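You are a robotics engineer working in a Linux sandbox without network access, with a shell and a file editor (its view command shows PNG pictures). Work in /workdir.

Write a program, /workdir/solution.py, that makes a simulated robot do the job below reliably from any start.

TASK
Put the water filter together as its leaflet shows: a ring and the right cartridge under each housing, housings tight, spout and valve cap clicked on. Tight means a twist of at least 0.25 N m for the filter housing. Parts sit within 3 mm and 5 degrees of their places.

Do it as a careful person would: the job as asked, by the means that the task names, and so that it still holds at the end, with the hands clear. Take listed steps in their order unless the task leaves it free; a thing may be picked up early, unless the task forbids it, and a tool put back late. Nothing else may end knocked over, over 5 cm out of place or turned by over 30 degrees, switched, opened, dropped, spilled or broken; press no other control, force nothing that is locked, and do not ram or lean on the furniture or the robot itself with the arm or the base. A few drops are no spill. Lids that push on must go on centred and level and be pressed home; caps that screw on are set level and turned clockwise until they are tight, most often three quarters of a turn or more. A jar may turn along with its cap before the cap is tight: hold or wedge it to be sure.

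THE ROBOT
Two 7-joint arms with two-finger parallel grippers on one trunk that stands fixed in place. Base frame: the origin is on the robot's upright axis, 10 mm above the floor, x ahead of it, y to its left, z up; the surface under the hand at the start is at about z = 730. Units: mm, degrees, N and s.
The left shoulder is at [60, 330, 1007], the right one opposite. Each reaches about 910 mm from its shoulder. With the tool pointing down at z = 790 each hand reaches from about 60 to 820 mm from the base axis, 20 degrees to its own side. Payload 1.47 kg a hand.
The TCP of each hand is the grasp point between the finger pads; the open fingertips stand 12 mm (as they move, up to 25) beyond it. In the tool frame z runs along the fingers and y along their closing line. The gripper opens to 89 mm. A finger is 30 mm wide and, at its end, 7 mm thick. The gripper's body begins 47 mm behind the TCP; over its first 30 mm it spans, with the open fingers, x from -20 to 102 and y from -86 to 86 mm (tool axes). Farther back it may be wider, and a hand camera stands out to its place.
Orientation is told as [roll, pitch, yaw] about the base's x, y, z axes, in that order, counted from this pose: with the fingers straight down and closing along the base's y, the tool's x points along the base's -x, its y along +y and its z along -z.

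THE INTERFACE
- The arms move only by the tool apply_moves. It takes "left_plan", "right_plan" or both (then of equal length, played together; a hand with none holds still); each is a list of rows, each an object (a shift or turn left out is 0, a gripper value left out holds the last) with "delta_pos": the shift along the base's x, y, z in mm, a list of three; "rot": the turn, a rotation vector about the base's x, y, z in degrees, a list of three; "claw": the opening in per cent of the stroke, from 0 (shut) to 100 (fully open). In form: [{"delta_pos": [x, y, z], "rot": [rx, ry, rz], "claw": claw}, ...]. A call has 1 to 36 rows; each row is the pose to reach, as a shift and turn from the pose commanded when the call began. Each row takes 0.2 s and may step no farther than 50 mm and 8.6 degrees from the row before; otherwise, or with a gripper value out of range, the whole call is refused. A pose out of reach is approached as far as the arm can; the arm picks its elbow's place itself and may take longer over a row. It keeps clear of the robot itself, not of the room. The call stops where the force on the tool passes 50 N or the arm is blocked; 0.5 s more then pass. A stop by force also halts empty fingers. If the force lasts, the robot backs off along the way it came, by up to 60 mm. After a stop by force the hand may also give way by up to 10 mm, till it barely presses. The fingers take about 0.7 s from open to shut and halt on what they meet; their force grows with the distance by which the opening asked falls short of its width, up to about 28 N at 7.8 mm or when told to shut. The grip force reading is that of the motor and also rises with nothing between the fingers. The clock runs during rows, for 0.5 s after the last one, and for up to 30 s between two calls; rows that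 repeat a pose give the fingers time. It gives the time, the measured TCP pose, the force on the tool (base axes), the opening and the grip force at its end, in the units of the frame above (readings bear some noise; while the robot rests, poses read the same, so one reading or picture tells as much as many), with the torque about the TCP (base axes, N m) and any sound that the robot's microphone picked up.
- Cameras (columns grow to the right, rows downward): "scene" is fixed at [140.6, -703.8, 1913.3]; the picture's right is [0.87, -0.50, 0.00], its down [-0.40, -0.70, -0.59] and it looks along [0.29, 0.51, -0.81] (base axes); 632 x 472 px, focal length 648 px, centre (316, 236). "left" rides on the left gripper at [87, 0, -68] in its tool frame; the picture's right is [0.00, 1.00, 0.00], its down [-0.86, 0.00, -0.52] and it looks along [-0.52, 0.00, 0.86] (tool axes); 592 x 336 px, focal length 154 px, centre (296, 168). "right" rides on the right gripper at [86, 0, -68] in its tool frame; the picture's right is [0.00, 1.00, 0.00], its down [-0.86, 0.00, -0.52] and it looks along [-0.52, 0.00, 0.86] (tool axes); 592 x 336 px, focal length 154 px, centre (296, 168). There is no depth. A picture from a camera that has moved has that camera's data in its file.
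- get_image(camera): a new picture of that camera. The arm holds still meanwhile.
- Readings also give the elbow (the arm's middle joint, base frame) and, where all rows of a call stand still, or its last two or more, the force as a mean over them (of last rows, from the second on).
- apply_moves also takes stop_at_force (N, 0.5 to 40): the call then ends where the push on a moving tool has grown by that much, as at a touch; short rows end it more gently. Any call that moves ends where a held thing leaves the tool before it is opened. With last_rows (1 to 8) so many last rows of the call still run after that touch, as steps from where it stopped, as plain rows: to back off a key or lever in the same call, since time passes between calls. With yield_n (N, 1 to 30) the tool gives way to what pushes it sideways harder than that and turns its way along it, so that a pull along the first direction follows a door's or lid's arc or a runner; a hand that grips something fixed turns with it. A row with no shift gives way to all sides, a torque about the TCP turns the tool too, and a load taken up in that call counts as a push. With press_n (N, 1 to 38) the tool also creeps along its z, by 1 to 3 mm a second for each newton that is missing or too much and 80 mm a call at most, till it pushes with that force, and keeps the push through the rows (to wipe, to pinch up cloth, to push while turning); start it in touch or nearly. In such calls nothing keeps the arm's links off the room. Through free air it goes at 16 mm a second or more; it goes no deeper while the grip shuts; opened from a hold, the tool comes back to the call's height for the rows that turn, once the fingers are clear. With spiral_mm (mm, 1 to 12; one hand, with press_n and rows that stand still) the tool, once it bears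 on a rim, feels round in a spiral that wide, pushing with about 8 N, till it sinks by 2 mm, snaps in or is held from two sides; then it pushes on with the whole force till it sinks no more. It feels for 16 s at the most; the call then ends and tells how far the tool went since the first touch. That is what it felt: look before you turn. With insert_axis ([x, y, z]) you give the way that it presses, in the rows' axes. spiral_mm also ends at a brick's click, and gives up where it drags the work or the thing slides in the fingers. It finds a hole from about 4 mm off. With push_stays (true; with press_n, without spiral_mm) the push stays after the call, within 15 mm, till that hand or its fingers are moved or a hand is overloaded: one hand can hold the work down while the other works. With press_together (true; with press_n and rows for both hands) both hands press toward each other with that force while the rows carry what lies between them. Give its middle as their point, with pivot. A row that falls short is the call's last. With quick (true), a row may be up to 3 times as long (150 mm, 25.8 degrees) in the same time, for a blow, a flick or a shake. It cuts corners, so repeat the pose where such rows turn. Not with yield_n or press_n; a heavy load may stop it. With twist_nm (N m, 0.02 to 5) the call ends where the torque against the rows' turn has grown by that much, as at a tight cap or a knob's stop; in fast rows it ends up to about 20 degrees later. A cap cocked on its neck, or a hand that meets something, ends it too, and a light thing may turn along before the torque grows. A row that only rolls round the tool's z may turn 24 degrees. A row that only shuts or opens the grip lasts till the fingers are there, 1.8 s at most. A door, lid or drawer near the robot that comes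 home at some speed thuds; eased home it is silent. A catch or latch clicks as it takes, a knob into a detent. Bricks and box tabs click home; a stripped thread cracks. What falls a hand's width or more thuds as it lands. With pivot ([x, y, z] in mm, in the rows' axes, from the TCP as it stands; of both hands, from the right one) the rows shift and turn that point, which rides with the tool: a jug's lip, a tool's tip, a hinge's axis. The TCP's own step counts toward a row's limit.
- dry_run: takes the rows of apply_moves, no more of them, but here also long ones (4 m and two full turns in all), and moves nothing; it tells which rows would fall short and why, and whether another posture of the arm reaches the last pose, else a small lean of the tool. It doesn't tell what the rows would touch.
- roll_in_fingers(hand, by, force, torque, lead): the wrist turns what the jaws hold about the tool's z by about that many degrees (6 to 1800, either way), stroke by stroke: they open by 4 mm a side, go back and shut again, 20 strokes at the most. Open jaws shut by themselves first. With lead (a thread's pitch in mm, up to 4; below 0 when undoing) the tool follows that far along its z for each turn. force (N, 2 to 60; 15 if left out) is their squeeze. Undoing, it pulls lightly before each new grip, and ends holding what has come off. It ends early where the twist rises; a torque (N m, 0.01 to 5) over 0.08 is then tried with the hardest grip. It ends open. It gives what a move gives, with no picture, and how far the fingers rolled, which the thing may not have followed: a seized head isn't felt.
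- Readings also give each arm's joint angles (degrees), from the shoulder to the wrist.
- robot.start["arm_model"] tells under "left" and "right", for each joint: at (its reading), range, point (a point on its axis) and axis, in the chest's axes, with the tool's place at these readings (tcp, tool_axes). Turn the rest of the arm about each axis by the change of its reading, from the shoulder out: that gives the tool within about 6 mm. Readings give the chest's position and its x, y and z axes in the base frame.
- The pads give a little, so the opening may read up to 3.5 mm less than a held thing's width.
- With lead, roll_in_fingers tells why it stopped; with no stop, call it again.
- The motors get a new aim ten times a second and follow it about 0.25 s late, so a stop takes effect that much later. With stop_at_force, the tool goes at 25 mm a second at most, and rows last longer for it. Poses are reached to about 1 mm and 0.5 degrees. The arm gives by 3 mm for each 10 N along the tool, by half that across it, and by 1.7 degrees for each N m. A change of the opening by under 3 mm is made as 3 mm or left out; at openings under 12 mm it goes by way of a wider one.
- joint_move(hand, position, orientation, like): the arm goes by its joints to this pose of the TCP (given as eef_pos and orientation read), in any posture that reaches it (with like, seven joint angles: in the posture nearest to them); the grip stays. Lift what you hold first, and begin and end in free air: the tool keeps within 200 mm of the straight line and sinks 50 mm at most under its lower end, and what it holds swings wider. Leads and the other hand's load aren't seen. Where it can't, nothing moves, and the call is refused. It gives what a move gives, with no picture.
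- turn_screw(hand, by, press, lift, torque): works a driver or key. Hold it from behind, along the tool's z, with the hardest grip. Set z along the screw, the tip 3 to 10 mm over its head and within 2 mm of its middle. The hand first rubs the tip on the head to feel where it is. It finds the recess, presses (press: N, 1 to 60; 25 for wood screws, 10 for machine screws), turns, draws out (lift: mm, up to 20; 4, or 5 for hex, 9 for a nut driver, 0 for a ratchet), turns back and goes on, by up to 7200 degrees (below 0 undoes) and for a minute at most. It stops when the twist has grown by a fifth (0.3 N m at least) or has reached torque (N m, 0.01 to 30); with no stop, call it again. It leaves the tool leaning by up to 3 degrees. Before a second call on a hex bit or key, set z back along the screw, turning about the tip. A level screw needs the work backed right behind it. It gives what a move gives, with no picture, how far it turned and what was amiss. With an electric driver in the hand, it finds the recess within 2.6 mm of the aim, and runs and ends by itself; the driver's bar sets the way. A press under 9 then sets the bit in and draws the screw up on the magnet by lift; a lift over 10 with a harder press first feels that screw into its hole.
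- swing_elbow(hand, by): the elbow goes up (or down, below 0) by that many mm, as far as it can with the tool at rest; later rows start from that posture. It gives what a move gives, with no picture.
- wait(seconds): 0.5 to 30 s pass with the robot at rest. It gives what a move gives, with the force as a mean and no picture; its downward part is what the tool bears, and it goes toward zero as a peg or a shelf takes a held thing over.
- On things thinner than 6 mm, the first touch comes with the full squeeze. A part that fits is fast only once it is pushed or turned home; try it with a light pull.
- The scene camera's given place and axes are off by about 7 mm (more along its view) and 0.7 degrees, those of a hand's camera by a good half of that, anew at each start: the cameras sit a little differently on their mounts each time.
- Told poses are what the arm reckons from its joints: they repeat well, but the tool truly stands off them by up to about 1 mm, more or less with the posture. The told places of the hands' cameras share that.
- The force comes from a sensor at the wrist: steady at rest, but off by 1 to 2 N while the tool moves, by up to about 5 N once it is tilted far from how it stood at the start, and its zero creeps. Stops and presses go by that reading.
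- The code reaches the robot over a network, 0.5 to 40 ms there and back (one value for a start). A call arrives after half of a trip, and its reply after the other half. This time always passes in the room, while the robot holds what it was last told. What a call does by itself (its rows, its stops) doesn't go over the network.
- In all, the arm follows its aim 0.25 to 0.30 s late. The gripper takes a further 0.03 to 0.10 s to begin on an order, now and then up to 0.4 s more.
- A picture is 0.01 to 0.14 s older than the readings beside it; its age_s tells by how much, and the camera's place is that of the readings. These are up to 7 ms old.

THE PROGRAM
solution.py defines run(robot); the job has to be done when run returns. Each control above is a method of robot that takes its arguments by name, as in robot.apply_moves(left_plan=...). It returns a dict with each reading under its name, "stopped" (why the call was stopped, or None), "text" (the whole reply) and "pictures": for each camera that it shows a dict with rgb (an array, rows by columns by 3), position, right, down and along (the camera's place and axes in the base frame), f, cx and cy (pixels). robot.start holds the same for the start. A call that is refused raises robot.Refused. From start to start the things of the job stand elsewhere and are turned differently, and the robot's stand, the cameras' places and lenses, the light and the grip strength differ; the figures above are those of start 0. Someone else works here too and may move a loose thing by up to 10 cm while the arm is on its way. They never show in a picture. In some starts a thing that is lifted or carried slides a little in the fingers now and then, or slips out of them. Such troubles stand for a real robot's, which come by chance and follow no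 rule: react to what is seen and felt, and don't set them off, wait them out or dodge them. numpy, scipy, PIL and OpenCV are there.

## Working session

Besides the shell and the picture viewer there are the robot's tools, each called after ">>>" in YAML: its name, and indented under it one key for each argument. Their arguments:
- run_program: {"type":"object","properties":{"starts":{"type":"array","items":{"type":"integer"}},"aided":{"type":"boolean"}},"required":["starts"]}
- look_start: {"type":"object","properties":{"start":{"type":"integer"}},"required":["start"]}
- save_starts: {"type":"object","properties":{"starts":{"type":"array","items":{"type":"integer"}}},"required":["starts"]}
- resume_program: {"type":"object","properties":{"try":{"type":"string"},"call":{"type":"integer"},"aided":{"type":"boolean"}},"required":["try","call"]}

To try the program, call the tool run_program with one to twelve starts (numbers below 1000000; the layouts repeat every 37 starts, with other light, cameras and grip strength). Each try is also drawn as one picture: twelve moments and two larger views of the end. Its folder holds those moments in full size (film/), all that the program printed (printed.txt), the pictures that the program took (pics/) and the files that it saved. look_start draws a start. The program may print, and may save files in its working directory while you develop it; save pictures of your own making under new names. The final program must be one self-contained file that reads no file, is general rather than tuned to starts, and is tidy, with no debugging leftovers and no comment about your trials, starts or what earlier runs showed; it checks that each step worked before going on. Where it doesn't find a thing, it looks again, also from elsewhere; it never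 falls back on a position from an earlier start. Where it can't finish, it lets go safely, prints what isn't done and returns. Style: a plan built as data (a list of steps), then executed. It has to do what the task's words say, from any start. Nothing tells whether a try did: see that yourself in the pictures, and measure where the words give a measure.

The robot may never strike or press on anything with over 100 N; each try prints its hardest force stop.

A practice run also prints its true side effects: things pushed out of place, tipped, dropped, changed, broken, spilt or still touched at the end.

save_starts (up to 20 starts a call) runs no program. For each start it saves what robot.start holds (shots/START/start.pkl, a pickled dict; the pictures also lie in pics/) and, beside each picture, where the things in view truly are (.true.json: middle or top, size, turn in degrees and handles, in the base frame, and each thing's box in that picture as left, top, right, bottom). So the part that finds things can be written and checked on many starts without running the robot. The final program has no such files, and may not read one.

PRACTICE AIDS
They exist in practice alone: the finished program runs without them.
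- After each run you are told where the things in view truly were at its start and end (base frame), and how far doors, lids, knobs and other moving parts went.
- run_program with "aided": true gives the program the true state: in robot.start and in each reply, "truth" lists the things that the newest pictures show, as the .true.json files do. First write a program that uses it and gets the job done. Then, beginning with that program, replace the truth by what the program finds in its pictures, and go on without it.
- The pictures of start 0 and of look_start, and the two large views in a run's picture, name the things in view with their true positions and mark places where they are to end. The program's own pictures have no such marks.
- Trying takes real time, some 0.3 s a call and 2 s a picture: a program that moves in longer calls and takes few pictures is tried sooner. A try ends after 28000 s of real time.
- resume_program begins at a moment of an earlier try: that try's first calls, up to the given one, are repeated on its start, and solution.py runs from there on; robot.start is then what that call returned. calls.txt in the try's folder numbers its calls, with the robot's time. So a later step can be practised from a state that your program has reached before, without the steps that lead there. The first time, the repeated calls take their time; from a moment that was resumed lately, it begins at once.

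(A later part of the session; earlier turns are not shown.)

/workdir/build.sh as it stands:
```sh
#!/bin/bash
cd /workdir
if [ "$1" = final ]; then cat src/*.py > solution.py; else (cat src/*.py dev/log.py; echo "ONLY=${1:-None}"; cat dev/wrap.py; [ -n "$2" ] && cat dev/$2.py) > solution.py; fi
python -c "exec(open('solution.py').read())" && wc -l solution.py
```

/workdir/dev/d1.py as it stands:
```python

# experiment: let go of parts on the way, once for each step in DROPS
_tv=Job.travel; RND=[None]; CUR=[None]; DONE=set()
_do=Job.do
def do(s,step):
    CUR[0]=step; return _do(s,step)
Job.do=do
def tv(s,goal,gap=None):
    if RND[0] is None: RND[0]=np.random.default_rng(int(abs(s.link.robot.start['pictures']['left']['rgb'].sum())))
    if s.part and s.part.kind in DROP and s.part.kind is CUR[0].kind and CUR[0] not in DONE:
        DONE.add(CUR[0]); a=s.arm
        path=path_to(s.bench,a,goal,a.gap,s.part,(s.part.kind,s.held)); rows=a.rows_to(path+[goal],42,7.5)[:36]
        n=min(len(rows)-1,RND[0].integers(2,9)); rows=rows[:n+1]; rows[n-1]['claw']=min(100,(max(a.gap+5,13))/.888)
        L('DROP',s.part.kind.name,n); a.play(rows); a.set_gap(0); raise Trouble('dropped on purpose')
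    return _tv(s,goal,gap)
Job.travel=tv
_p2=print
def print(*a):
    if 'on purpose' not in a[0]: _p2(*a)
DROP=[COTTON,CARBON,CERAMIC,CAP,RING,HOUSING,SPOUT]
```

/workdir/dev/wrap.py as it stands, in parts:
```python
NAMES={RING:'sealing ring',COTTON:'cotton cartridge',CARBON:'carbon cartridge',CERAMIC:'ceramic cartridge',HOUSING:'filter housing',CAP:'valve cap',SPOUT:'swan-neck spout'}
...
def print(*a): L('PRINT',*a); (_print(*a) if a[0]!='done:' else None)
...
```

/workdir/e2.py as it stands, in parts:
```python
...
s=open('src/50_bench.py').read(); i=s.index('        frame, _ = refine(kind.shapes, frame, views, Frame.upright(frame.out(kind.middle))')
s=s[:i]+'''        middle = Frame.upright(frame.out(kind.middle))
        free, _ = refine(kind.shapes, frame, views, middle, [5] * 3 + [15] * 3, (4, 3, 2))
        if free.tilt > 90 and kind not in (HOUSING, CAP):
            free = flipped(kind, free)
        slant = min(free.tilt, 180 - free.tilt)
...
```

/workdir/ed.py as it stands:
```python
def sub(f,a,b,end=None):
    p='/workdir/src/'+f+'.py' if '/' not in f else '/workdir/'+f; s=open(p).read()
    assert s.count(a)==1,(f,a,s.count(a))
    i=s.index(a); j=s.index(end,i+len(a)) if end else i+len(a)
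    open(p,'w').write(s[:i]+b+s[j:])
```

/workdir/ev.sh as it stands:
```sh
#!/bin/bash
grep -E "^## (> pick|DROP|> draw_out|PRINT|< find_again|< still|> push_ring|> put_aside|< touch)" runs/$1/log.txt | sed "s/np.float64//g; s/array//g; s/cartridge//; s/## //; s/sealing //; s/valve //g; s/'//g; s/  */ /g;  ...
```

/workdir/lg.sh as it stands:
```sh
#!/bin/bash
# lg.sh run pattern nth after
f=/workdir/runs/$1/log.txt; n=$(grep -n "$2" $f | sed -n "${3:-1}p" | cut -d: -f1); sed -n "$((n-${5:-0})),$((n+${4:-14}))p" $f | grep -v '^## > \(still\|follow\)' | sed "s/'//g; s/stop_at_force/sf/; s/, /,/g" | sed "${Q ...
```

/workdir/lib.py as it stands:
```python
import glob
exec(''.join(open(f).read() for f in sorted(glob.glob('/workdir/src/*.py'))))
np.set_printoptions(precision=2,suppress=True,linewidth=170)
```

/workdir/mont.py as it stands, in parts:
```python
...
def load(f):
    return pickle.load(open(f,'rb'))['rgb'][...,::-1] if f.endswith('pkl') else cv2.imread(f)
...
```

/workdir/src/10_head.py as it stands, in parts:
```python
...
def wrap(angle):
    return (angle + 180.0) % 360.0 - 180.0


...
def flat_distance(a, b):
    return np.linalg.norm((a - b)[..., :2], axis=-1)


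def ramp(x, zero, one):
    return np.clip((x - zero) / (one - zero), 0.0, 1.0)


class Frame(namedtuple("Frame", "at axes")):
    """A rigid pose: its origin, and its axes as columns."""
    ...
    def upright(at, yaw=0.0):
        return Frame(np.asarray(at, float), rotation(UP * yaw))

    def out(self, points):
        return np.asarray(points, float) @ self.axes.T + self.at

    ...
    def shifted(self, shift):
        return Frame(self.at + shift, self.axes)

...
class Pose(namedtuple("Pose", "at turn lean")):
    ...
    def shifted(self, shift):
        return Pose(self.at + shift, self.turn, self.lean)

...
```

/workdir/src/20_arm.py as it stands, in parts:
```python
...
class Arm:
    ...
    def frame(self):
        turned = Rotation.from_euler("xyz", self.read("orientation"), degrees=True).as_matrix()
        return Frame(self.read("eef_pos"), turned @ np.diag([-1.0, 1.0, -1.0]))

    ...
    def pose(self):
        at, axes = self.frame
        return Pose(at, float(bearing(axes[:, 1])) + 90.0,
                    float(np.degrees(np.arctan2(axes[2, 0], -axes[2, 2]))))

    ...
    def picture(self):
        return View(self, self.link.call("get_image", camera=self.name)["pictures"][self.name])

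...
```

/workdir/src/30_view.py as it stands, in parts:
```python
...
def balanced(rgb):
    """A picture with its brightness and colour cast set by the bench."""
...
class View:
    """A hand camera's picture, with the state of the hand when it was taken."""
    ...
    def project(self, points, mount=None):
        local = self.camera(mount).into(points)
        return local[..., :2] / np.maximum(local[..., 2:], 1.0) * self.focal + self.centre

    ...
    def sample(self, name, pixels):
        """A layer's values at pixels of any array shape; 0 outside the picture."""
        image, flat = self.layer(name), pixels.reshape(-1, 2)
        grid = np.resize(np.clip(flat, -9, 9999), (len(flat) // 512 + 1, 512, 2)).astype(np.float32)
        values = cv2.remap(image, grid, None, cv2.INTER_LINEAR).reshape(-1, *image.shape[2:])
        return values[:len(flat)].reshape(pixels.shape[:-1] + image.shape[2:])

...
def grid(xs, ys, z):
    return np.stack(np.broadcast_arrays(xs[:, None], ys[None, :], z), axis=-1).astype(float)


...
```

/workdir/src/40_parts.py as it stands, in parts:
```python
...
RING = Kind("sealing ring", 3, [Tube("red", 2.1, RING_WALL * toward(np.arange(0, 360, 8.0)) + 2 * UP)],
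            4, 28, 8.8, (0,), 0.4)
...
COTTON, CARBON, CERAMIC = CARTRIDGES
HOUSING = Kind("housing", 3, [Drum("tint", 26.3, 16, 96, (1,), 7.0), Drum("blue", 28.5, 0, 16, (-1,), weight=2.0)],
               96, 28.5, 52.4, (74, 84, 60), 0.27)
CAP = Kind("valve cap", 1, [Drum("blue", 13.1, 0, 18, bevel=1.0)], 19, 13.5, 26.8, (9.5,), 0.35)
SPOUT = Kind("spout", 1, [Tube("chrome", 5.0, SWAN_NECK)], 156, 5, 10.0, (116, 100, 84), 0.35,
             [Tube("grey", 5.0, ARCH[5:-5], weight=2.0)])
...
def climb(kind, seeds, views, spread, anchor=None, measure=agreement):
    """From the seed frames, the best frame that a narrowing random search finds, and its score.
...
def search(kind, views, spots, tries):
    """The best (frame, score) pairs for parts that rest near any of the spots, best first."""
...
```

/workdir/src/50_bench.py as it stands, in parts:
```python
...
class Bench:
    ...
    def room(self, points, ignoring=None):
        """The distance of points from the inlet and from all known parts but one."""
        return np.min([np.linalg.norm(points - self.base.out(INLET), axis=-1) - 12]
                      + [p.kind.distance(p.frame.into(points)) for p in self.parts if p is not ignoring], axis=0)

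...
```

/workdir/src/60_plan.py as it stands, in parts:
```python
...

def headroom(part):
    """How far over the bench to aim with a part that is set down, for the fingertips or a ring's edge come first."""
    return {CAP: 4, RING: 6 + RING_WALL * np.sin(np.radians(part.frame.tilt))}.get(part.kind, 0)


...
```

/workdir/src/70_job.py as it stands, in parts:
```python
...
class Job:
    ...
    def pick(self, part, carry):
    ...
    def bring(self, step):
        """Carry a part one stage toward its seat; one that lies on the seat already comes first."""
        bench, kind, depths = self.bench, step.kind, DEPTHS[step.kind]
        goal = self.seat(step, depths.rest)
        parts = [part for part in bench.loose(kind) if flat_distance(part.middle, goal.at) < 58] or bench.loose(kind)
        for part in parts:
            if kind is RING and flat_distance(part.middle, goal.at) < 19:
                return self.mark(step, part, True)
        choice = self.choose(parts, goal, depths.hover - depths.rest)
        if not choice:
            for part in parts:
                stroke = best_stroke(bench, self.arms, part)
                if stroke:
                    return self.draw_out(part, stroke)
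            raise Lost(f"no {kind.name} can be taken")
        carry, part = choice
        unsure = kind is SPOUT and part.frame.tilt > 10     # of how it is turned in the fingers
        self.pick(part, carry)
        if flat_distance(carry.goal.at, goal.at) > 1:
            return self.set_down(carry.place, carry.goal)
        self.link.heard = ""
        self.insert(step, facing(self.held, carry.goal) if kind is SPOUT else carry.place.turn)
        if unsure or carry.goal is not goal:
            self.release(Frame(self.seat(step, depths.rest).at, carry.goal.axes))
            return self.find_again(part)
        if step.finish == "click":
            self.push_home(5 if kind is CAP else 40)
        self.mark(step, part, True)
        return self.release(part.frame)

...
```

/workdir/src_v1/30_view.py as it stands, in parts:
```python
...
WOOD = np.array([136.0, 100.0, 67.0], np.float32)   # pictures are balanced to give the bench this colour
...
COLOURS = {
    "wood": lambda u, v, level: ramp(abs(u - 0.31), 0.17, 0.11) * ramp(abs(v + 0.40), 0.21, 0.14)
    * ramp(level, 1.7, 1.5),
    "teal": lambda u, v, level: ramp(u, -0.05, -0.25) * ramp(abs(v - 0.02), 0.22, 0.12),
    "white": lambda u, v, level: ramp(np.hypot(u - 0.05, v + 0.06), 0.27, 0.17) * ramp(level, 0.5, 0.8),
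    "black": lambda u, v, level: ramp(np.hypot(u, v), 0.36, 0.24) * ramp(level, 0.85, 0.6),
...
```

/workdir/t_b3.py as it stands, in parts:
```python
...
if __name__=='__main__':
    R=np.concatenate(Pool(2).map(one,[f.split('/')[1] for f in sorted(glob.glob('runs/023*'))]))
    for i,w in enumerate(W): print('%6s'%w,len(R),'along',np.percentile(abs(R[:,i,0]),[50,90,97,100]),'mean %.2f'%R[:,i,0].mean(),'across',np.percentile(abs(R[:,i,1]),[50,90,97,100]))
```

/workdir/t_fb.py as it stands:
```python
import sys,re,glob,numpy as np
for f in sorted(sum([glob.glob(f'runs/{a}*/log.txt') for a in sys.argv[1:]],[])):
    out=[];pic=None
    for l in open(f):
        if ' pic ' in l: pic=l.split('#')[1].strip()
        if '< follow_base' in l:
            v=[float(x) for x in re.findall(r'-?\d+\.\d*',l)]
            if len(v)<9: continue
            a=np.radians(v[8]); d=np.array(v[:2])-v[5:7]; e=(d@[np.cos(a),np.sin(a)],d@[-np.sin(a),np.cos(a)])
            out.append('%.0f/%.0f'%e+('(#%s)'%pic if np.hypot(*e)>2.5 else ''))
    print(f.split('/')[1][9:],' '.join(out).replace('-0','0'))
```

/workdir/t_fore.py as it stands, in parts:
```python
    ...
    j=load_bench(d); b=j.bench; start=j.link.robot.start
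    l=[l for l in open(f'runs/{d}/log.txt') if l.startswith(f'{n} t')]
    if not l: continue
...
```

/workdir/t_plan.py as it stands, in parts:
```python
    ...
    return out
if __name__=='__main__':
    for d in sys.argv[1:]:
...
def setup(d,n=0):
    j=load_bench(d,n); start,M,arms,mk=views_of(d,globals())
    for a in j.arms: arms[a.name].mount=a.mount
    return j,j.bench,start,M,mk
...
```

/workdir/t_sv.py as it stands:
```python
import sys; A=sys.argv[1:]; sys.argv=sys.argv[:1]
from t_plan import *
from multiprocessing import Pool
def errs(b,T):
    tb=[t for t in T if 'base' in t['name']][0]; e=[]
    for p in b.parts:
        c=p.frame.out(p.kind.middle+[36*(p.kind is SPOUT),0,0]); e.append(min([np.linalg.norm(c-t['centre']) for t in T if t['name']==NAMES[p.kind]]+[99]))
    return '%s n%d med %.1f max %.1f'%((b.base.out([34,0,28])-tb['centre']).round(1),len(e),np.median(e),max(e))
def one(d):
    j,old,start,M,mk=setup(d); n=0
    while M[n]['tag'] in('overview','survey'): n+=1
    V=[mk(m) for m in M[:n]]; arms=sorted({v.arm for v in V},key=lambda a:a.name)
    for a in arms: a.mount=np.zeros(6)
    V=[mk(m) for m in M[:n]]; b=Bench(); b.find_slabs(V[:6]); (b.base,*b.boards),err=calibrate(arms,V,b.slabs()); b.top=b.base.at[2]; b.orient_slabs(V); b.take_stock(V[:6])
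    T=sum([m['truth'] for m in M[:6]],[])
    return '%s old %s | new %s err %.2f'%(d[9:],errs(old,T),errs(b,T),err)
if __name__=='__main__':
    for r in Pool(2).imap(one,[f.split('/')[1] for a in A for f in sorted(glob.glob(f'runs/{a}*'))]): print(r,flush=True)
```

View /workdir/v/a.png

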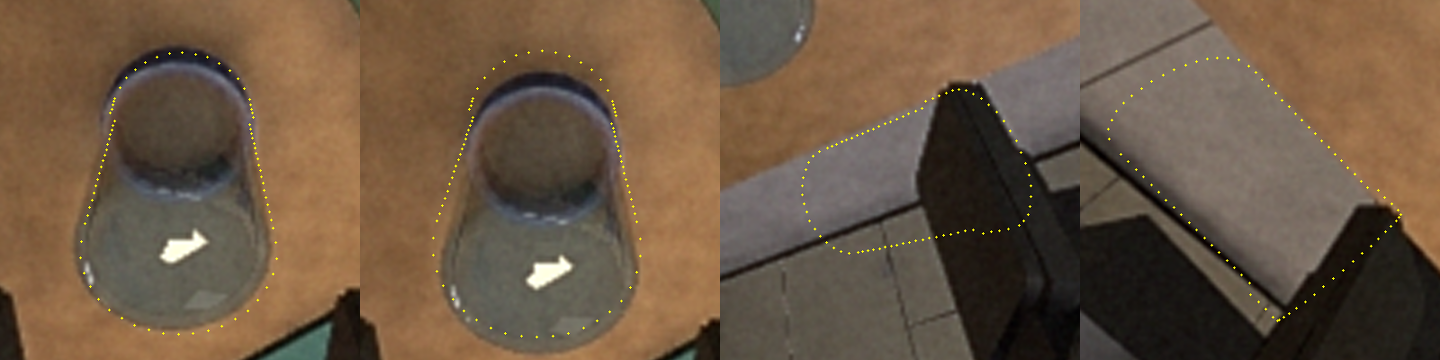

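```bash
cd /workdir && export OMP_NUM_THREADS=1; cat > t_x.py <<'EOF'
import sys; sys.argv=sys.argv[:1]
from t_plan import *
j,b,start,M,mk=setup('023_start41')
for n in (0,1,2,11,12,33,36,38,58,63,64,68,71,72,73,74):
    if M[n]['cam']!='left': continue
    im=M[n]['pic']['rgb'].astype(np.float32)+4; w=WOOD*im[0,0]/balanced(im)[0,0]; g=im[320:334,250:340].mean((0,1)); v=mk(M[n])
    px=v.project(b.boards[1].out(grid(np.arange(-100,101,20),np.arange(-60,61,20),8))).reshape(-1,2); px=px[v.sample('open',px)>.9].astype(int); t=np.median(im[px[:,1],px[:,0]],0) if len(px) else np.ones(3)
    print(n,'turn %.0f'%wrap(v.arm.pose.turn),*[(k,np.log(c/c[1])[[0,2]],int(c[1])) for k,c in(('wood',w),('body',g),('teal',t))])
EOF
python t_x.py | sed 's/array//g; s/, dtype=float32//g'
```

```text
0 turn -10 ('wood', ([ 0.4 , -0.45]), 110) ('body', ([ 0.13, -0.07]), 176) ('teal', ([-0.31, -0.07]), 90)
1 turn 0 ('wood', ([ 0.41, -0.43]), 103) ('body', ([ 0.14, -0.06]), 168) ('teal', ([-0.19,  0.01]), 86)
2 turn 0 ('wood', ([ 0.41, -0.43]), 97) ('body', ([ 0.15, -0.07]), 150) ('teal', ([-0.21,  0.01]), 84)
11 turn -46 ('wood', ([ 0.4 , -0.45]), 109) ('body', ([ 0.21, -0.14]), 129) ('teal', ([-0.32, -0.03]), 80)
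12 turn 14 ('wood', ([ 0.39, -0.42]), 121) ('body', ([ 0.14, -0.07]), 167) ('teal', ([-0.3 , -0.05]), 81)
33 turn 30 ('wood', ([ 0.39, -0.42]), 99) ('body', ([ 0.2 , -0.14]), 120) ('teal', ([-0.18, -0.03]), 80)
36 turn 30 ('wood', ([ 0.39, -0.42]), 109) ('body', ([ 0.2 , -0.13]), 133) ('teal', ([-0.21, -0.02]), 88)
38 turn 0 ('wood', ([ 0.4 , -0.44]), 106) ('body', ([ 0.17, -0.09]), 142) ('teal', ([-0.31,  0.  ]), 71)
58 turn 26 ('wood', ([ 0.41, -0.44]), 81) ('body', ([ 0.21, -0.19]), 90) ('teal', ([-0.3 , -0.06]), 100)
63 turn -25 ('wood', ([ 0.4 , -0.42]), 101) ('body', ([ 0.15, -0.09]), 132) ('teal', ([-0.27, -0.04]), 118)
64 turn 76 ('wood', ([ 0.36, -0.34]), 103) ('body', ([ 0.22, -0.18]), 96) ('teal', ([-0.3 , -0.04]), 115)
68 turn 30 ('wood', ([ 0.4 , -0.44]), 100) ('body', ([ 0.19, -0.14]), 115) ('teal', ([-0.31, -0.04]), 119)
71 turn 60 ('wood', ([ 0.36, -0.34]), 94) ('body', ([ 0.2 , -0.17]), 96) ('teal', ([-0.32, -0.04]), 106)
72 turn 81 ('wood', ([ 0.37, -0.34]), 88) ('body', ([ 0.23, -0.18]), 87) ('teal', ([-0.32, -0.05]), 106)
73 turn -19 ('wood', ([ 0.41, -0.44]), 92) ('body', ([ 0.18, -0.12]), 122) ('teal', ([-0.29, -0.05]), 115)
74 turn 60 ('wood', ([ 0.36, -0.34]), 93) ('body', ([ 0.2 , -0.17]), 94) ('teal', ([-0.32, -0.05]), 105)
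```

```bash
cd /workdir && export OMP_NUM_THREADS=1; cat > e1.py <<'EOF'
from ed import sub
sub('30_view','''def balanced(rgb):
    """A picture with its brightness and colour cast set by the bench."""
''','''def bench_colour(rgb):
''')
sub('30_view','    return rgb * (WOOD / wood)\n','    return wood\n')
sub('30_view','''        self.rgb = balanced(picture["rgb"].astype(np.float32) + 4)
''','''        self.rgb = picture["rgb"].astype(np.float32) + 4
        wood = bench_colour(self.rgb)
        arm.casts.append(wood / wood[1])
        self.rgb *= WOOD / (wood[1] * np.median(arm.casts, axis=0))
''')
sub('20_arm','''        self.idle = np.zeros(3) ''','''        self.casts = []             # the bench's hue in each of its pictures
        self.idle = np.zeros(3) ''')
EOF
python e1.py; cat > t_h.py <<'EOF'
import sys; A=sys.argv[1:]; sys.argv=sys.argv[:1]
from t_plan import *
from multiprocessing import Pool
old=View.stands_out
COLOURS['blueness']=lambda u,v,level: v+0.45*u
def new(s,colour,inner,outer):
    r=old(s,colour,inner,outer)
    if colour!='tint': return r
    return np.maximum(r, ramp(s.sample('blueness',inner)-s.sample('blueness',outer),0.02,0.10)*.7*(1-s.sample('wood',inner)))
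def one(d):
    j,b,start,M,mk=setup(d); R=[]; pics=[]; k=None; VA=[mk(m) for m in M]
    def own(m):
        a=VA[M.index(m) if 0 else [x['n'] for x in M].index(m['n'])].arm; a.casts=[]; return mk(m)
    for l in open(f'runs/{d}/log.txt'):
        if ' pic ' in l: pics.append(int(l.split('#')[1]))
        if '> pick' in l: k=[k for k in NAMES if k.name in l][0]
        if k and ('< still_there' in l or '< find_again' in l):
          for n in (pics[-1:] if 'still' in l else pics[-2:]):
            v=VA[n]; T=[t for t in M[n]['truth'] if t['name']==NAMES[k]]
            if not T: continue
            t=min(T,key=lambda t:flat_distance(np.array(t['centre']),v.tool.at))
            if t['tilt']>3 or flat_distance(np.array(t['centre']),v.tool.at)>80: continue
            f=Frame.upright(t['centre'],t['yaw']); f=f.shifted(f.out(-k.middle-[36*(k is SPOUT),0,0])-f.at); row=[]
            for fn,vv in ((old,own(M[n])),(old,v),(new,v)):
                View.stands_out=fn; row.append(climb(k,[f],[vv],[1,1,1,0,0,1])[1])
            R.append((k.name,*row))
    return R
if __name__=='__main__':
    R=sum(Pool(2).map(one,[f.split('/')[1] for f in sorted(glob.glob('runs/023*')+glob.glob('runs/01[134]*'))]),[])
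    for k in NAMES:
        a=np.array([r[1:] for r in R if r[0]==k.name]); print(k.name[:6],len(a),*np.percentile(a,[0,3,10,50],axis=0).T)
EOF
python t_h.py
```

```text
sealin 95 [0.87 0.9  0.91 0.95] [0.87 0.9  0.9  0.96] [0.87 0.9  0.9  0.96]
cotton 31 [0.76 0.81 0.85 0.93] [0.76 0.81 0.85 0.93] [0.76 0.81 0.85 0.93]
carbon 25 [0.76 0.78 0.81 0.87] [0.78 0.78 0.8  0.87] [0.78 0.78 0.8  0.87]
cerami 26 [0.77 0.77 0.79 0.89] [0.77 0.78 0.8  0.89] [0.77 0.78 0.8  0.89]
housin 135 [0.12 0.27 0.35 0.56] [0.31 0.37 0.41 0.58] [0.38 0.44 0.49 0.62]
valve  47 [0.74 0.76 0.81 0.99] [0.57 0.77 0.87 0.99] [0.57 0.77 0.87 0.99]
spout 51 [0.36 0.48 0.51 0.64] [0.36 0.47 0.5  0.65] [0.36 0.47 0.5  0.65]
```

```bash
cd /workdir && export OMP_NUM_THREADS=1; cat > e1.py <<'EOF'
from ed import sub
sub('30_view','''        """How far inner pixels have a colour that outer ones lack; chrome, a mirror, shows mostly by contrast."""
        by_colour = self.sample(colour, inner) - 0.7 * self.sample(colour, outer)
''','''        """How far inner pixels have a colour that outer ones lack; clear plastic and chrome also show by contrast."""
        by_colour = self.sample(colour, inner) - 0.7 * self.sample(colour, outer)
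        if colour == "tint":
            cooler = ramp(self.sample("coolness", inner) - self.sample("coolness", outer), 0.02, 0.1)
            return np.maximum(by_colour, 0.7 * cooler * (1 - self.sample("wood", inner)))
''')
sub('30_view','''    "shade":''','''    "coolness": lambda u, v, level: ramp(v + 0.45 * u, -0.5, 0.5),
    "shade":''')
sub('50_bench','''            if score > kind.least_score and (np.median(room) > 3 if kind is RING else room.min() > 0):
''','''            is_new = np.median(room) > 3 if kind is RING else room.min() > 0
            if score > kind.least_score and is_new and flat_distance(self.spots, frame.out(kind.middle)).min() < 12:
''')
EOF
python e1.py; cat > t_sy.py <<'EOF'
import sys,glob,pickle,numpy as np,re
for f in sorted(sum([glob.glob(f'runs/{a}*/meta.pkl') for a in sys.argv[1:]],[])):
    _,M=pickle.load(open(f,'rb')); o=[]; on=False; pic=0
    for l in open(f.replace('meta.pkl','log.txt')):
        if ' pic ' in l: pic=int(l.split('#')[1])
        if '> pick' in l:
            on='spout' in l
            if on: o.append(re.search(r'lean \S*',l)[0])
        if on and ('< still_there' in l or '< sight_load' in l):
            T={t['name']:t for t in M[pic]['truth']}; s=T.get('swan-neck spout'); b=T.get('filter base')
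            o.append(re.search(r'ERR \[.*?\]',l)[0][4:] if 'ERR' in l else '')
            if 'sight' in l and s and b: o.append('dyaw %d tilt %d'%((s['yaw']-b['yaw']+180)%360-180,s['tilt']))
    if o: print(f.split('/')[1],*o)
EOF
python t_sy.py 023 011 013 | sed 's/  */ /g' | cut -c1-170; grep -c . runs/023_start46/log.txt; W=150 ./lg.sh 023_start46 '> pick spout' 1 50 | grep '^[0-9]* t' | sed -n '7,26p' | cut -c1-100
```

```text
011_start0 lean 0/-1 [ 1.4 -1. 0.3] [ 5.9 9.3 28.3] dyaw 17 tilt 3 [13. 5.5 19.8] dyaw 17 tilt 3
011_start17 lean 42/41 [-0.6 -1.5 -1.2] lean 42/42 [-0.8 -1.1 -1.6] lean 42/42 [ 0.7 0.1 -0.7] lean 42/41 [-0.9 0.8 -1. ] lean 42/41 [-0.5 0.3 -1.2] lean 42/42 [-0.6 -0.3
011_start27 lean 0/-1 [ 1.1 2.4 -1.5] [ 1.6 3.1 -1.6] dyaw 1 tilt 1
011_start32 lean 0/-1 [ 0.5 -0.1 -0.2] [2.4 2.9 3.7] dyaw -2 tilt 0 lean 0/0 [-30.7 70.7 85.4]
011_start8 lean 0/-1 [1.5 0.3 0.1] [ 6.2 -4.3 -3.1] dyaw -1 tilt 0
013_start1 lean 0/-1 [-0.8 -0.5 -0.9] lean -15/-15 [-0.9 -1.7 -1.3] [-0. 1.6 -0.6] dyaw 98 tilt 92 lean 42/-52 [-0.8 0.5 2.2] [-0.7 -1.3 0.2] dyaw 39 tilt 2 lean 10/10 [-
013_start5 lean 42/42 [-1.3 -0.4 -1. ] lean 10/14 [ 4.1 -0.6 -1. ] [ 3.1 1.8 -1.1] dyaw 68 tilt 88 lean -30/64 [-0.4 -0.6 2.7] [ 2.5 6.1 -1.9] dyaw -67 tilt 1 [ 1. 4.1 -5
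023_start37 lean 0/-1 [ 2.8 -0.3 -0.1] [ 1.7 -1.2 -0.4] dyaw 0 tilt 1
023_start41 lean 20/19 [-2.3 -1.1 -1.2] [-2.2 -2.2 -0.8] dyaw 0 tilt 1
023_start46 lean 42/42 [-0.7 -1.3 -0.7] [-0.1 1. -1.5] dyaw -4 tilt 1
023_start48 lean 0/-1 [-1.2 -0.4 -1.2] [-0.6 0.6 -0.7] dyaw 1 tilt 0
023_start54 lean 20/19 [-3.3 -0. -1.3] [-0.3 -2.1 8.8] dyaw -81 tilt 1 [-0.9 -3. 8.7] dyaw -81 tilt 0 lean 10/11 [ 0.3 -0.7 1.4] [-0.5 -0.2 0.8] dyaw 0 tilt 1
023_start61 lean 0/-1 [-1.6 -1. -1.4] [-1.6 -0.9 -0.9] dyaw 0 tilt 0
023_start64 lean 0/-1 [ 2.8 -0.8 -0.9] [ 0.4 2.7 -0. ] dyaw -1 tilt 1
023_start66 lean 0/-1 [ 0.6 2.2 -0.9] [-1.6 0.9 -1. ] dyaw 1 tilt 1
023_start69 lean 0/-1 [-0.2 -1.1 -0.8] [ 2. -1.2 -1.1] dyaw -2 tilt 0
023_start72 lean 20/19 [-0.6 0.1 -1.3] [-0.1 -0.9 -0.9] dyaw 100 tilt 1 lean 30/31 [-1.4 1. 0.6] [ 2.3 -0.3 -1. ] dyaw 0 tilt 2
519
296 t744 r 33  -> [713.9,-178.4,950.9] [0.3,41.9,-112.9] F[-0.8,0.3,-0.3] Tz-0.1 g9.9/27.8 
297 t745 swing r 0 {by: 60.96872956606421} -> [714.1,-178.5,950.8] [0.3,41.9,-113.0] F[-0.4,0.3,-0.2
298 t746 r 2  -> [714.1,-178.4,935.3] [0.2,41.9,-113.0] F[-0.6,0.3,-0.4] Tz-0.08 g9.9/27.7 
300 t748 r 7 {sf: 4.0} -> [714.2,-178.7,906.1] [-0.2,42.2,-113.5] F[-0.5,0.0,-0.4] Tz-0.06 g9.9/28.5
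301 t749 r 1 {sf: 4.0} -> [714.5,-178.9,902.7] [-0.2,42.2,-113.5] F[-0.4,0.4,-0.3] Tz-0.07 g9.9/27.7
302 t751 r 9 {sf: 4.0} -> [714.2,-178.6,881.0] [-0.3,42.1,-113.5] F[-2.5,1.2,0.3] Tz-0.08 g9.9/27.7 
303 t752 r 2  -> [714.3,-178.9,882.3] [-0.4,42.1,-113.6] F[-2.6,1.6,-1.5] Tz-0.08 g9.9/27.8 
304 t753 r 2  -> [715.3,-179.0,882.7] [-1.1,41.8,-113.9] F[-6.6,1.1,0.1] Tz-0.07 g9.9/27.4 
305 t754 r 2  -> [712.2,-178.4,884.7] [0.8,42.2,-112.9] F[1.3,0.2,0.1] Tz-0.08 g9.9/28.1 
306 t755 r 2  -> [713.8,-178.3,882.3] [-0.3,42.1,-113.5] F[-2.0,1.0,-0.9] Tz-0.05 g9.9/28.1 
307 t756 r 2  -> [714.1,-178.6,882.0] [-0.3,42.0,-113.6] F[-2.8,0.7,0.4] Tz-0.04 g9.9/28.5 
308 t757 r 2  -> [714.2,-178.9,881.0] [-0.2,42.2,-113.6] F[-2.4,0.3,2.8] Tz-0.07 g9.9/28.0 
309 t758 r 2  -> [714.4,-179.1,880.8] [-0.3,42.2,-113.7] F[-3.0,-0.1,5.2] Tz-0.06 g9.9/28.0 
310 t759 r 2  -> [714.3,-179.1,880.7] [-0.3,42.2,-113.6] F[-3.2,-0.5,9.2] Tz-0.06 g9.9/27.8 
311 t760 r 2  -> [714.3,-179.1,880.7] [-0.2,42.3,-113.5] F[-2.8,0.2,11.6] Tz-0.06 g9.9/28.0 
312 t761 r 2  -> [714.3,-179.1,880.6] [-0.1,42.3,-113.5] F[-4.6,-0.2,15.7] Tz-0.07 g9.9/28.5 
313 t762 r 2  -> [714.3,-179.0,880.6] [0.0,42.3,-113.4] F[-4.2,-0.7,18.1] Tz-0.05 g9.9/28.6 
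314 t763 r 2  -> [714.1,-179.0,880.5] [0.2,42.3,-113.3] F[-4.2,0.1,21.8] Tz-0.06 g9.9/27.5 
315 t764 r 2  -> [713.6,-178.9,879.6] [0.2,42.3,-113.2] F[-3.4,-0.4,23.2] Tz-0.03 g9.9/27.7 [heard: 
316 t764 r 2  -> [713.6,-178.9,879.6] [0.2,42.4,-113.3] F[4.8,2.2,11.0] Tz-0.03 g9.9/28.4 
```

```bash
cd /workdir && export OMP_NUM_THREADS=1; cat > e1.py <<'EOF'
from ed import sub
sub('70_job','''        unsure = kind is SPOUT and part.frame.tilt > 10     # of how it is turned in the fingers
''','''        interim = carry.goal is not goal or (kind is SPOUT and may_twist(part, carry))
''')
sub('70_job','if unsure or carry.goal is not goal:','if interim:')
sub('60_plan','''def headroom(part):''','''def may_twist(spout, carry):
    """Whether a spout may arrive turned amiss: it was lying down, or is carried off by its round stem alone."""
    by_stem = abs(spout.frame.axes[:, 0] @ carry.pick.frame.axes[:, 1]) > 0.1
    return spout.frame.tilt > 10 or (by_stem and flat_distance(spout.frame.at, carry.goal.at) > 10)


def headroom(part):''')
sub('./dev/d1.py','DROP=[COTTON,CARBON,CERAMIC,CAP,RING,HOUSING,SPOUT]','DROP=[COTTON,CERAMIC,HOUSING]')
EOF
python e1.py; ./build.sh None d1; sed -i 's/for a in arms: a.mount=np.zeros(6)/for a in arms: a.mount=np.zeros(6); a.casts=[]/' t_sv.py; python t_sv.py 023 | cut -d'|' -f2
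```

```text
2136 solution.py
 new [ 0.8  0.5 -0.1] n11 med 1.2 max 1.9 err 0.17
 new [ 0.4 -0.7 -1. ] n11 med 1.6 max 2.4 err 0.23
 new [-0.8 -0.6 -0.3] n11 med 1.5 max 2.8 err 0.21
 new [-0.1  0.3 -0.7] n11 med 0.9 max 1.4 err 0.19
 new [-0.6  0.  -0.8] n11 med 1.2 max 1.9 err 0.21
 new [-0.4 -1.1 -0.6] n11 med 1.4 max 2.2 err 0.18
 new [ 0.  -0.3 -1. ] n11 med 1.5 max 2.9 err 0.13
 new [ 0.4  0.6 -0.7] n11 med 1.3 max 1.9 err 0.18
 new [ 0.6 -0.8 -0.5] n11 med 1.2 max 2.7 err 0.21
 new [-0.2 -1.  -0.6] n11 med 1.8 max 2.4 err 0.20
```

>>> run_program:
  starts: [38,39,40,44]
  aided: true

```text
start 38: the program ran to its end; ended at 938 s after 405 calls; force stops 0; side effects: wf housing0 was dropped, not set down; wf housing2 was dropped, not set down; wf housing1 was dropped, not set down; picture: runs/024_start38/film.png
truly, at the start (base frame, mm): filter base middle [564.0, 41.0, 772.0], turned -97.0 degrees; cotton cartridge middle [546.0, 292.0, 798.0], turned -86.0 degrees; carbon cartridge middle [636.0, 298.0, 798.0], turned -86.0 degrees; ceramic cartridge middle [361.0, 379.0, 790.0], turned 36.0 degrees; sealing ring middle [499.0, -234.0, 762.0], turned -100.0 degrees; sealing ring middle [588.0, -251.0, 762.0], turned -100.0 degrees; sealing ring middle [676.0, -267.0, 762.0], turned -100.0 degrees; filter housing middle [450.0, 370.0, 800.0], turned -86.0 degrees; filter housing middle [540.0, 376.0, 800.0], turned -86.0 degrees; filter housing middle [630.0, 383.0, 800.0], turned -86.0 degrees; swan-neck spout middle [625.0, -344.0, 829.0], turned 170.0 degrees; valve cap middle [494.0, -297.0, 761.0], turned 73.0 degrees; cartridge board middle [543.0, 336.0, 748.0], turned -86.0 degrees; seal board middle [581.0, -290.0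, 758.0], turned -100.0 degrees
truly, at the end (base frame, mm): filter base middle [561.0, 43.0, 772.0], turned -98.0 degrees; cotton cartridge middle [577.0, 160.0, 822.0], turned -17.0 degrees; carbon cartridge middle [566.0, 76.0, 822.0], turned -173.0 degrees; ceramic cartridge middle [554.0, -8.0, 822.0], turned -65.0 degrees; sealing ring middle [554.0, -8.0, 778.0], turned -81.0 degrees; filter housing middle [554.0, -8.0, 828.0], turned -144.0 degrees; filter housing middle [566.0, 76.0, 828.0], turned -158.0 degrees; filter housing middle [577.0, 160.0, 828.0], turned -112.0 degrees; swan-neck spout middle [564.0, -130.0, 854.0], turned -98.0 degrees; valve cap middle [517.0, -87.0, 788.0], turned 105.0 degrees; cartridge board middle [543.0, 337.0, 748.0], turned -86.0 degrees; seal board middle [580.0, -289.0, 758.0], turned -100.0 degrees; peg middle [626.0, 653.0, 785.0], turned -86.0 degrees; thumb nut middle [640.0, 600.0, 759.0], turned -86.0 degrees

start 39: the program ran to its end; ended at 1033 s after 459 calls; force stops 0; side effects: none; picture: runs/024_start39/film.png
truly, at the start (base frame, mm): filter base middle [546.0, -143.0, 776.0], turned 30.0 degrees; cotton cartridge middle [606.0, 115.0, 802.0], turned 102.0 degrees; carbon cartridge middle [685.0, 74.0, 802.0], turned 72.0 degrees; ceramic cartridge middle [415.0, 141.0, 794.0], turned 20.0 degrees; sealing ring middle [467.0, -432.0, 766.0], turned -95.0 degrees; sealing ring middle [556.0, -440.0, 766.0], turned -95.0 degrees; sealing ring middle [646.0, -448.0, 766.0], turned -95.0 degrees; filter housing middle [508.0, 189.0, 804.0], turned -95.0 degrees; filter housing middle [598.0, 181.0, 804.0], turned -95.0 degrees; filter housing middle [688.0, 173.0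, 804.0], turned -95.0 degrees; swan-neck spout middle [601.0, -529.0, 834.0], turned 175.0 degrees; valve cap middle [365.0, -491.0, 758.0], turned -129.0 degrees; seal board middle [553.0, -480.0, 762.0], turned -95.0 degrees; cartridge board middle [594.0, 141.0, 752.0], turned -95.0 degrees
truly, at the end (base frame, mm): filter base middle [544.0, -142.0, 776.0], turned 29.0 degrees; cotton cartridge middle [441.0, -200.0, 826.0], turned 112.0 degrees; carbon cartridge middle [514.0, -158.0, 826.0], turned 10.0 degrees; ceramic cartridge middle [589.0, -117.0, 826.0], turned -25.0 degrees; sealing ring middle [589.0, -117.0, 782.0], turned -46.0 degrees; sealing ring middle [515.0, -158.0, 782.0], turned -67.0 degrees; sealing ring middle [441.0, -199.0, 782.0], turned -66.0 degrees; filter housing middle [589.0, -117.0, 832.0], turned 180.0 degrees; filter housing middle [440.0, -199.0, 832.0], turned -149.0 degrees; filter housing middle [515.0, -158.0, 832.0], turned -104.0 degrees; swan-neck spout middle [680.0, -36.0, 859.0], turned 29.0 degrees; valve cap middle [674.0, -99.0, 793.0], turned -129.0 degrees; seal board middle [552.0, -479.0, 762.0], turned -95.0 degrees; peg middle [728.0, 440.0, 789.0], turned -95.0 degrees

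start 40: the program ran to its end; ended at 1003 s after 439 calls; force stops 0; side effects: none; picture: runs/024_start40/film.png
truly, at the start (base frame, mm): filter base middle [509.0, -60.0, 762.0], turned -102.0 degrees; cotton cartridge middle [511.0, 186.0, 788.0], turned -95.0 degrees; carbon cartridge middle [578.0, 184.0, 788.0], turned 178.0 degrees; ceramic cartridge middle [451.0, 209.0, 788.0], turned -10.0 degrees; sealing ring middle [383.0, -320.0, 752.0], turned -97.0 degrees; sealing ring middle [472.0, -331.0, 752.0], turned -97.0 degrees; sealing ring middle [561.0, -343.0, 752.0], turned -97.0 degrees; filter housing middle [429.0, 278.0, 790.0], turned -95.0 degrees; filter housing middle [519.0, 270.0, 790.0], turned -95.0 degrees; filter housing middle [608.0, 262.0, 790.0], turned -95.0 degrees; swan-neck spout middle [514.0, -422.0, 819.0], turned 173.0 degrees; valve cap middle [292.0, -451.0, 743.0], turned -109.0 degrees; seal board middle [467.0, -371.0, 748.0], turned -97.0 degrees; cartridge board middle [515.0, 230.0, 738.0], turned -95.0 degrees; filter leaflet middle [793.0, 4.0, 867.0], turned -96.0 degrees
truly, at the end (base frame, mm): filter base middle [509.0, -58.0, 762.0], turned -102.0 degrees; cotton cartridge middle [533.0, 57.0, 812.0], turned -131.0 degrees; carbon cartridge middle [515.0, -25.0, 812.0], turned -166.0 degrees; ceramic cartridge middle [498.0, -108.0, 812.0], turned 30.0 degrees; sealing ring middle [498.0, -108.0, 768.0], turned -66.0 degrees; filter housing middle [533.0, 58.0, 818.0], turned -118.0 degrees; filter housing middle [516.0, -25.0, 818.0], turned -156.0 degrees; filter housing middle [498.0, -108.0, 818.0], turned -34.0 degrees; swan-neck spout middle [498.0, -230.0, 844.0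], turned -104.0 degrees; valve cap middle [456.0, -184.0, 778.0], turned -166.0 degrees; seal board middle [467.0, -372.0, 748.0], turned -97.0 degrees; peg middle [647.0, 530.0, 775.0], turned -95.0 degrees; cartridge board middle [515.0, 230.0, 738.0], turned -95.0 degrees; thumb nut middle [652.0, 475.0, 749.0], turned -95.0 degrees; peg middle [709.0, 525.0, 775.0], turned -95.0 degrees
ring on collar 1: the sealing ring has slipped out

start 44: the program ran to its end; ended at 658 s after 304 calls; force stops 0; side effects: none; picture: runs/024_start44/film.png
truly, at the start (base frame, mm): filter base middle [515.0, -155.0, 767.0], turned -35.0 degrees; cotton cartridge middle [575.0, 145.0, 793.0], turned 7.0 degrees; carbon cartridge middle [682.0, 130.0, 793.0], turned -94.0 degrees; ceramic cartridge middle [409.0, 168.0, 785.0], turned 118.0 degrees; sealing ring middle [467.0, -405.0, 757.0], turned -96.0 degrees; sealing ring middle [556.0, -415.0, 757.0], turned -96.0 degrees; sealing ring middle [646.0, -424.0, 757.0], turned -96.0 degrees; filter housing middle [507.0, 226.0, 795.0], turned -94.0 degrees; filter housing middle [597.0, 221.0, 795.0], turned -94.0 degrees; filter housing middle [687.0, 215.0, 795.0], turned -94.0 degrees; swan-neck spout middle [600.0, -505.0, 824.0], turned 174.0 degrees; valve cap middle [431.0, -492.0, 756.0], turned 66.0 degrees; seal board middle [552.0, -454.0, 753.0], turned -96.0 degrees; peg middle [700.0, 476.0, 780.0], turned -93.0 degrees
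truly, at the end (base frame, mm): filter base middle [515.0, -155.0, 767.0], turned -35.0 degrees; cotton cartridge middle [418.0, -87.0, 817.0], turned -150.0 degrees; carbon cartridge middle [487.0, -136.0, 817.0], turned -94.0 degrees; ceramic cartridge middle [188.0, 112.0, 64.0], turned -124.0 degrees; sealing ring middle [488.0, -136.0, 773.0], turned -123.0 degrees; sealing ring middle [556.0, -185.0, 773.0], turned -70.0 degrees; sealing ring middle [418.0, -87.0, 773.0], turned -52.0 degrees; filter housing middle [507.0, 226.0, 795.0], turned -94.0 degrees; filter housing middle [597.0, 221.0, 795.0], turned -94.0 degrees; filter housing middle [687.0, 215.0, 795.0], turned -94.0 degrees; swan-neck spout middle [600.0, -505.0, 824.0], turned 174.0 degrees; valve cap middle [431.0, -492.0, 756.0], turned 66.0 degrees; seal board middle [552.0, -454.0, 753.0], turned -96.0 degrees; peg middle [700.0, 476.0, 780.0], turned -93.0 degrees; thumb nut middle [707.0, 421.0, 754.0], turned -93.0 degrees
ceramic cartridge on spigot 3: the ceramic cartridge is not where it was
ceramic cartridge on spigot 3: the ceramic cartridge is not where it was
ceramic cartridge on spigot 3: the ceramic cartridge is not where it was
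ceramic cartridge on spigot 3: the ceramic cartridge is not where it was
ceramic cartridge on spigot 3: the ceramic cartridge is not where it was
ceramic cartridge on spigot 3: no ceramic cartridge can be taken
not done: ceramic cartridge on spigot 3; housing 1 screwed tight; housing 2 screwed tight; housing 3 screwed tight; valve cap clicked on; spout clicked on
```

```bash
cd /workdir && ./build.sh && python t_fb.py 024
```

```text
2116 solution.py
38 0/0 0/0 0/0 0/0 -1/0 -1/0 0/0 -1/0 -1/0 0/0 -1/1 -1/0 0/0 -1/0 -1/1 0/1 0/0
39 0/0 0/0 0/0 0/0 -2/0 1/0 1/1 0/1 0/0 1/1 2/-1 0/1 1/1 0/1 1/0 1/0 2/0 0/1
40 0/0 0/-1 -1/-1 -1/-1 0/-1 0/-1 0/-1 -1/-1 -1/-1 0/-1 0/0 0/0 0/0 -1/0 0/-1 0/0 0/0 0/0
44 0/-1 0/-1 0/-1 0/-1 0/-1 0/-1 1/-1 0/0
```

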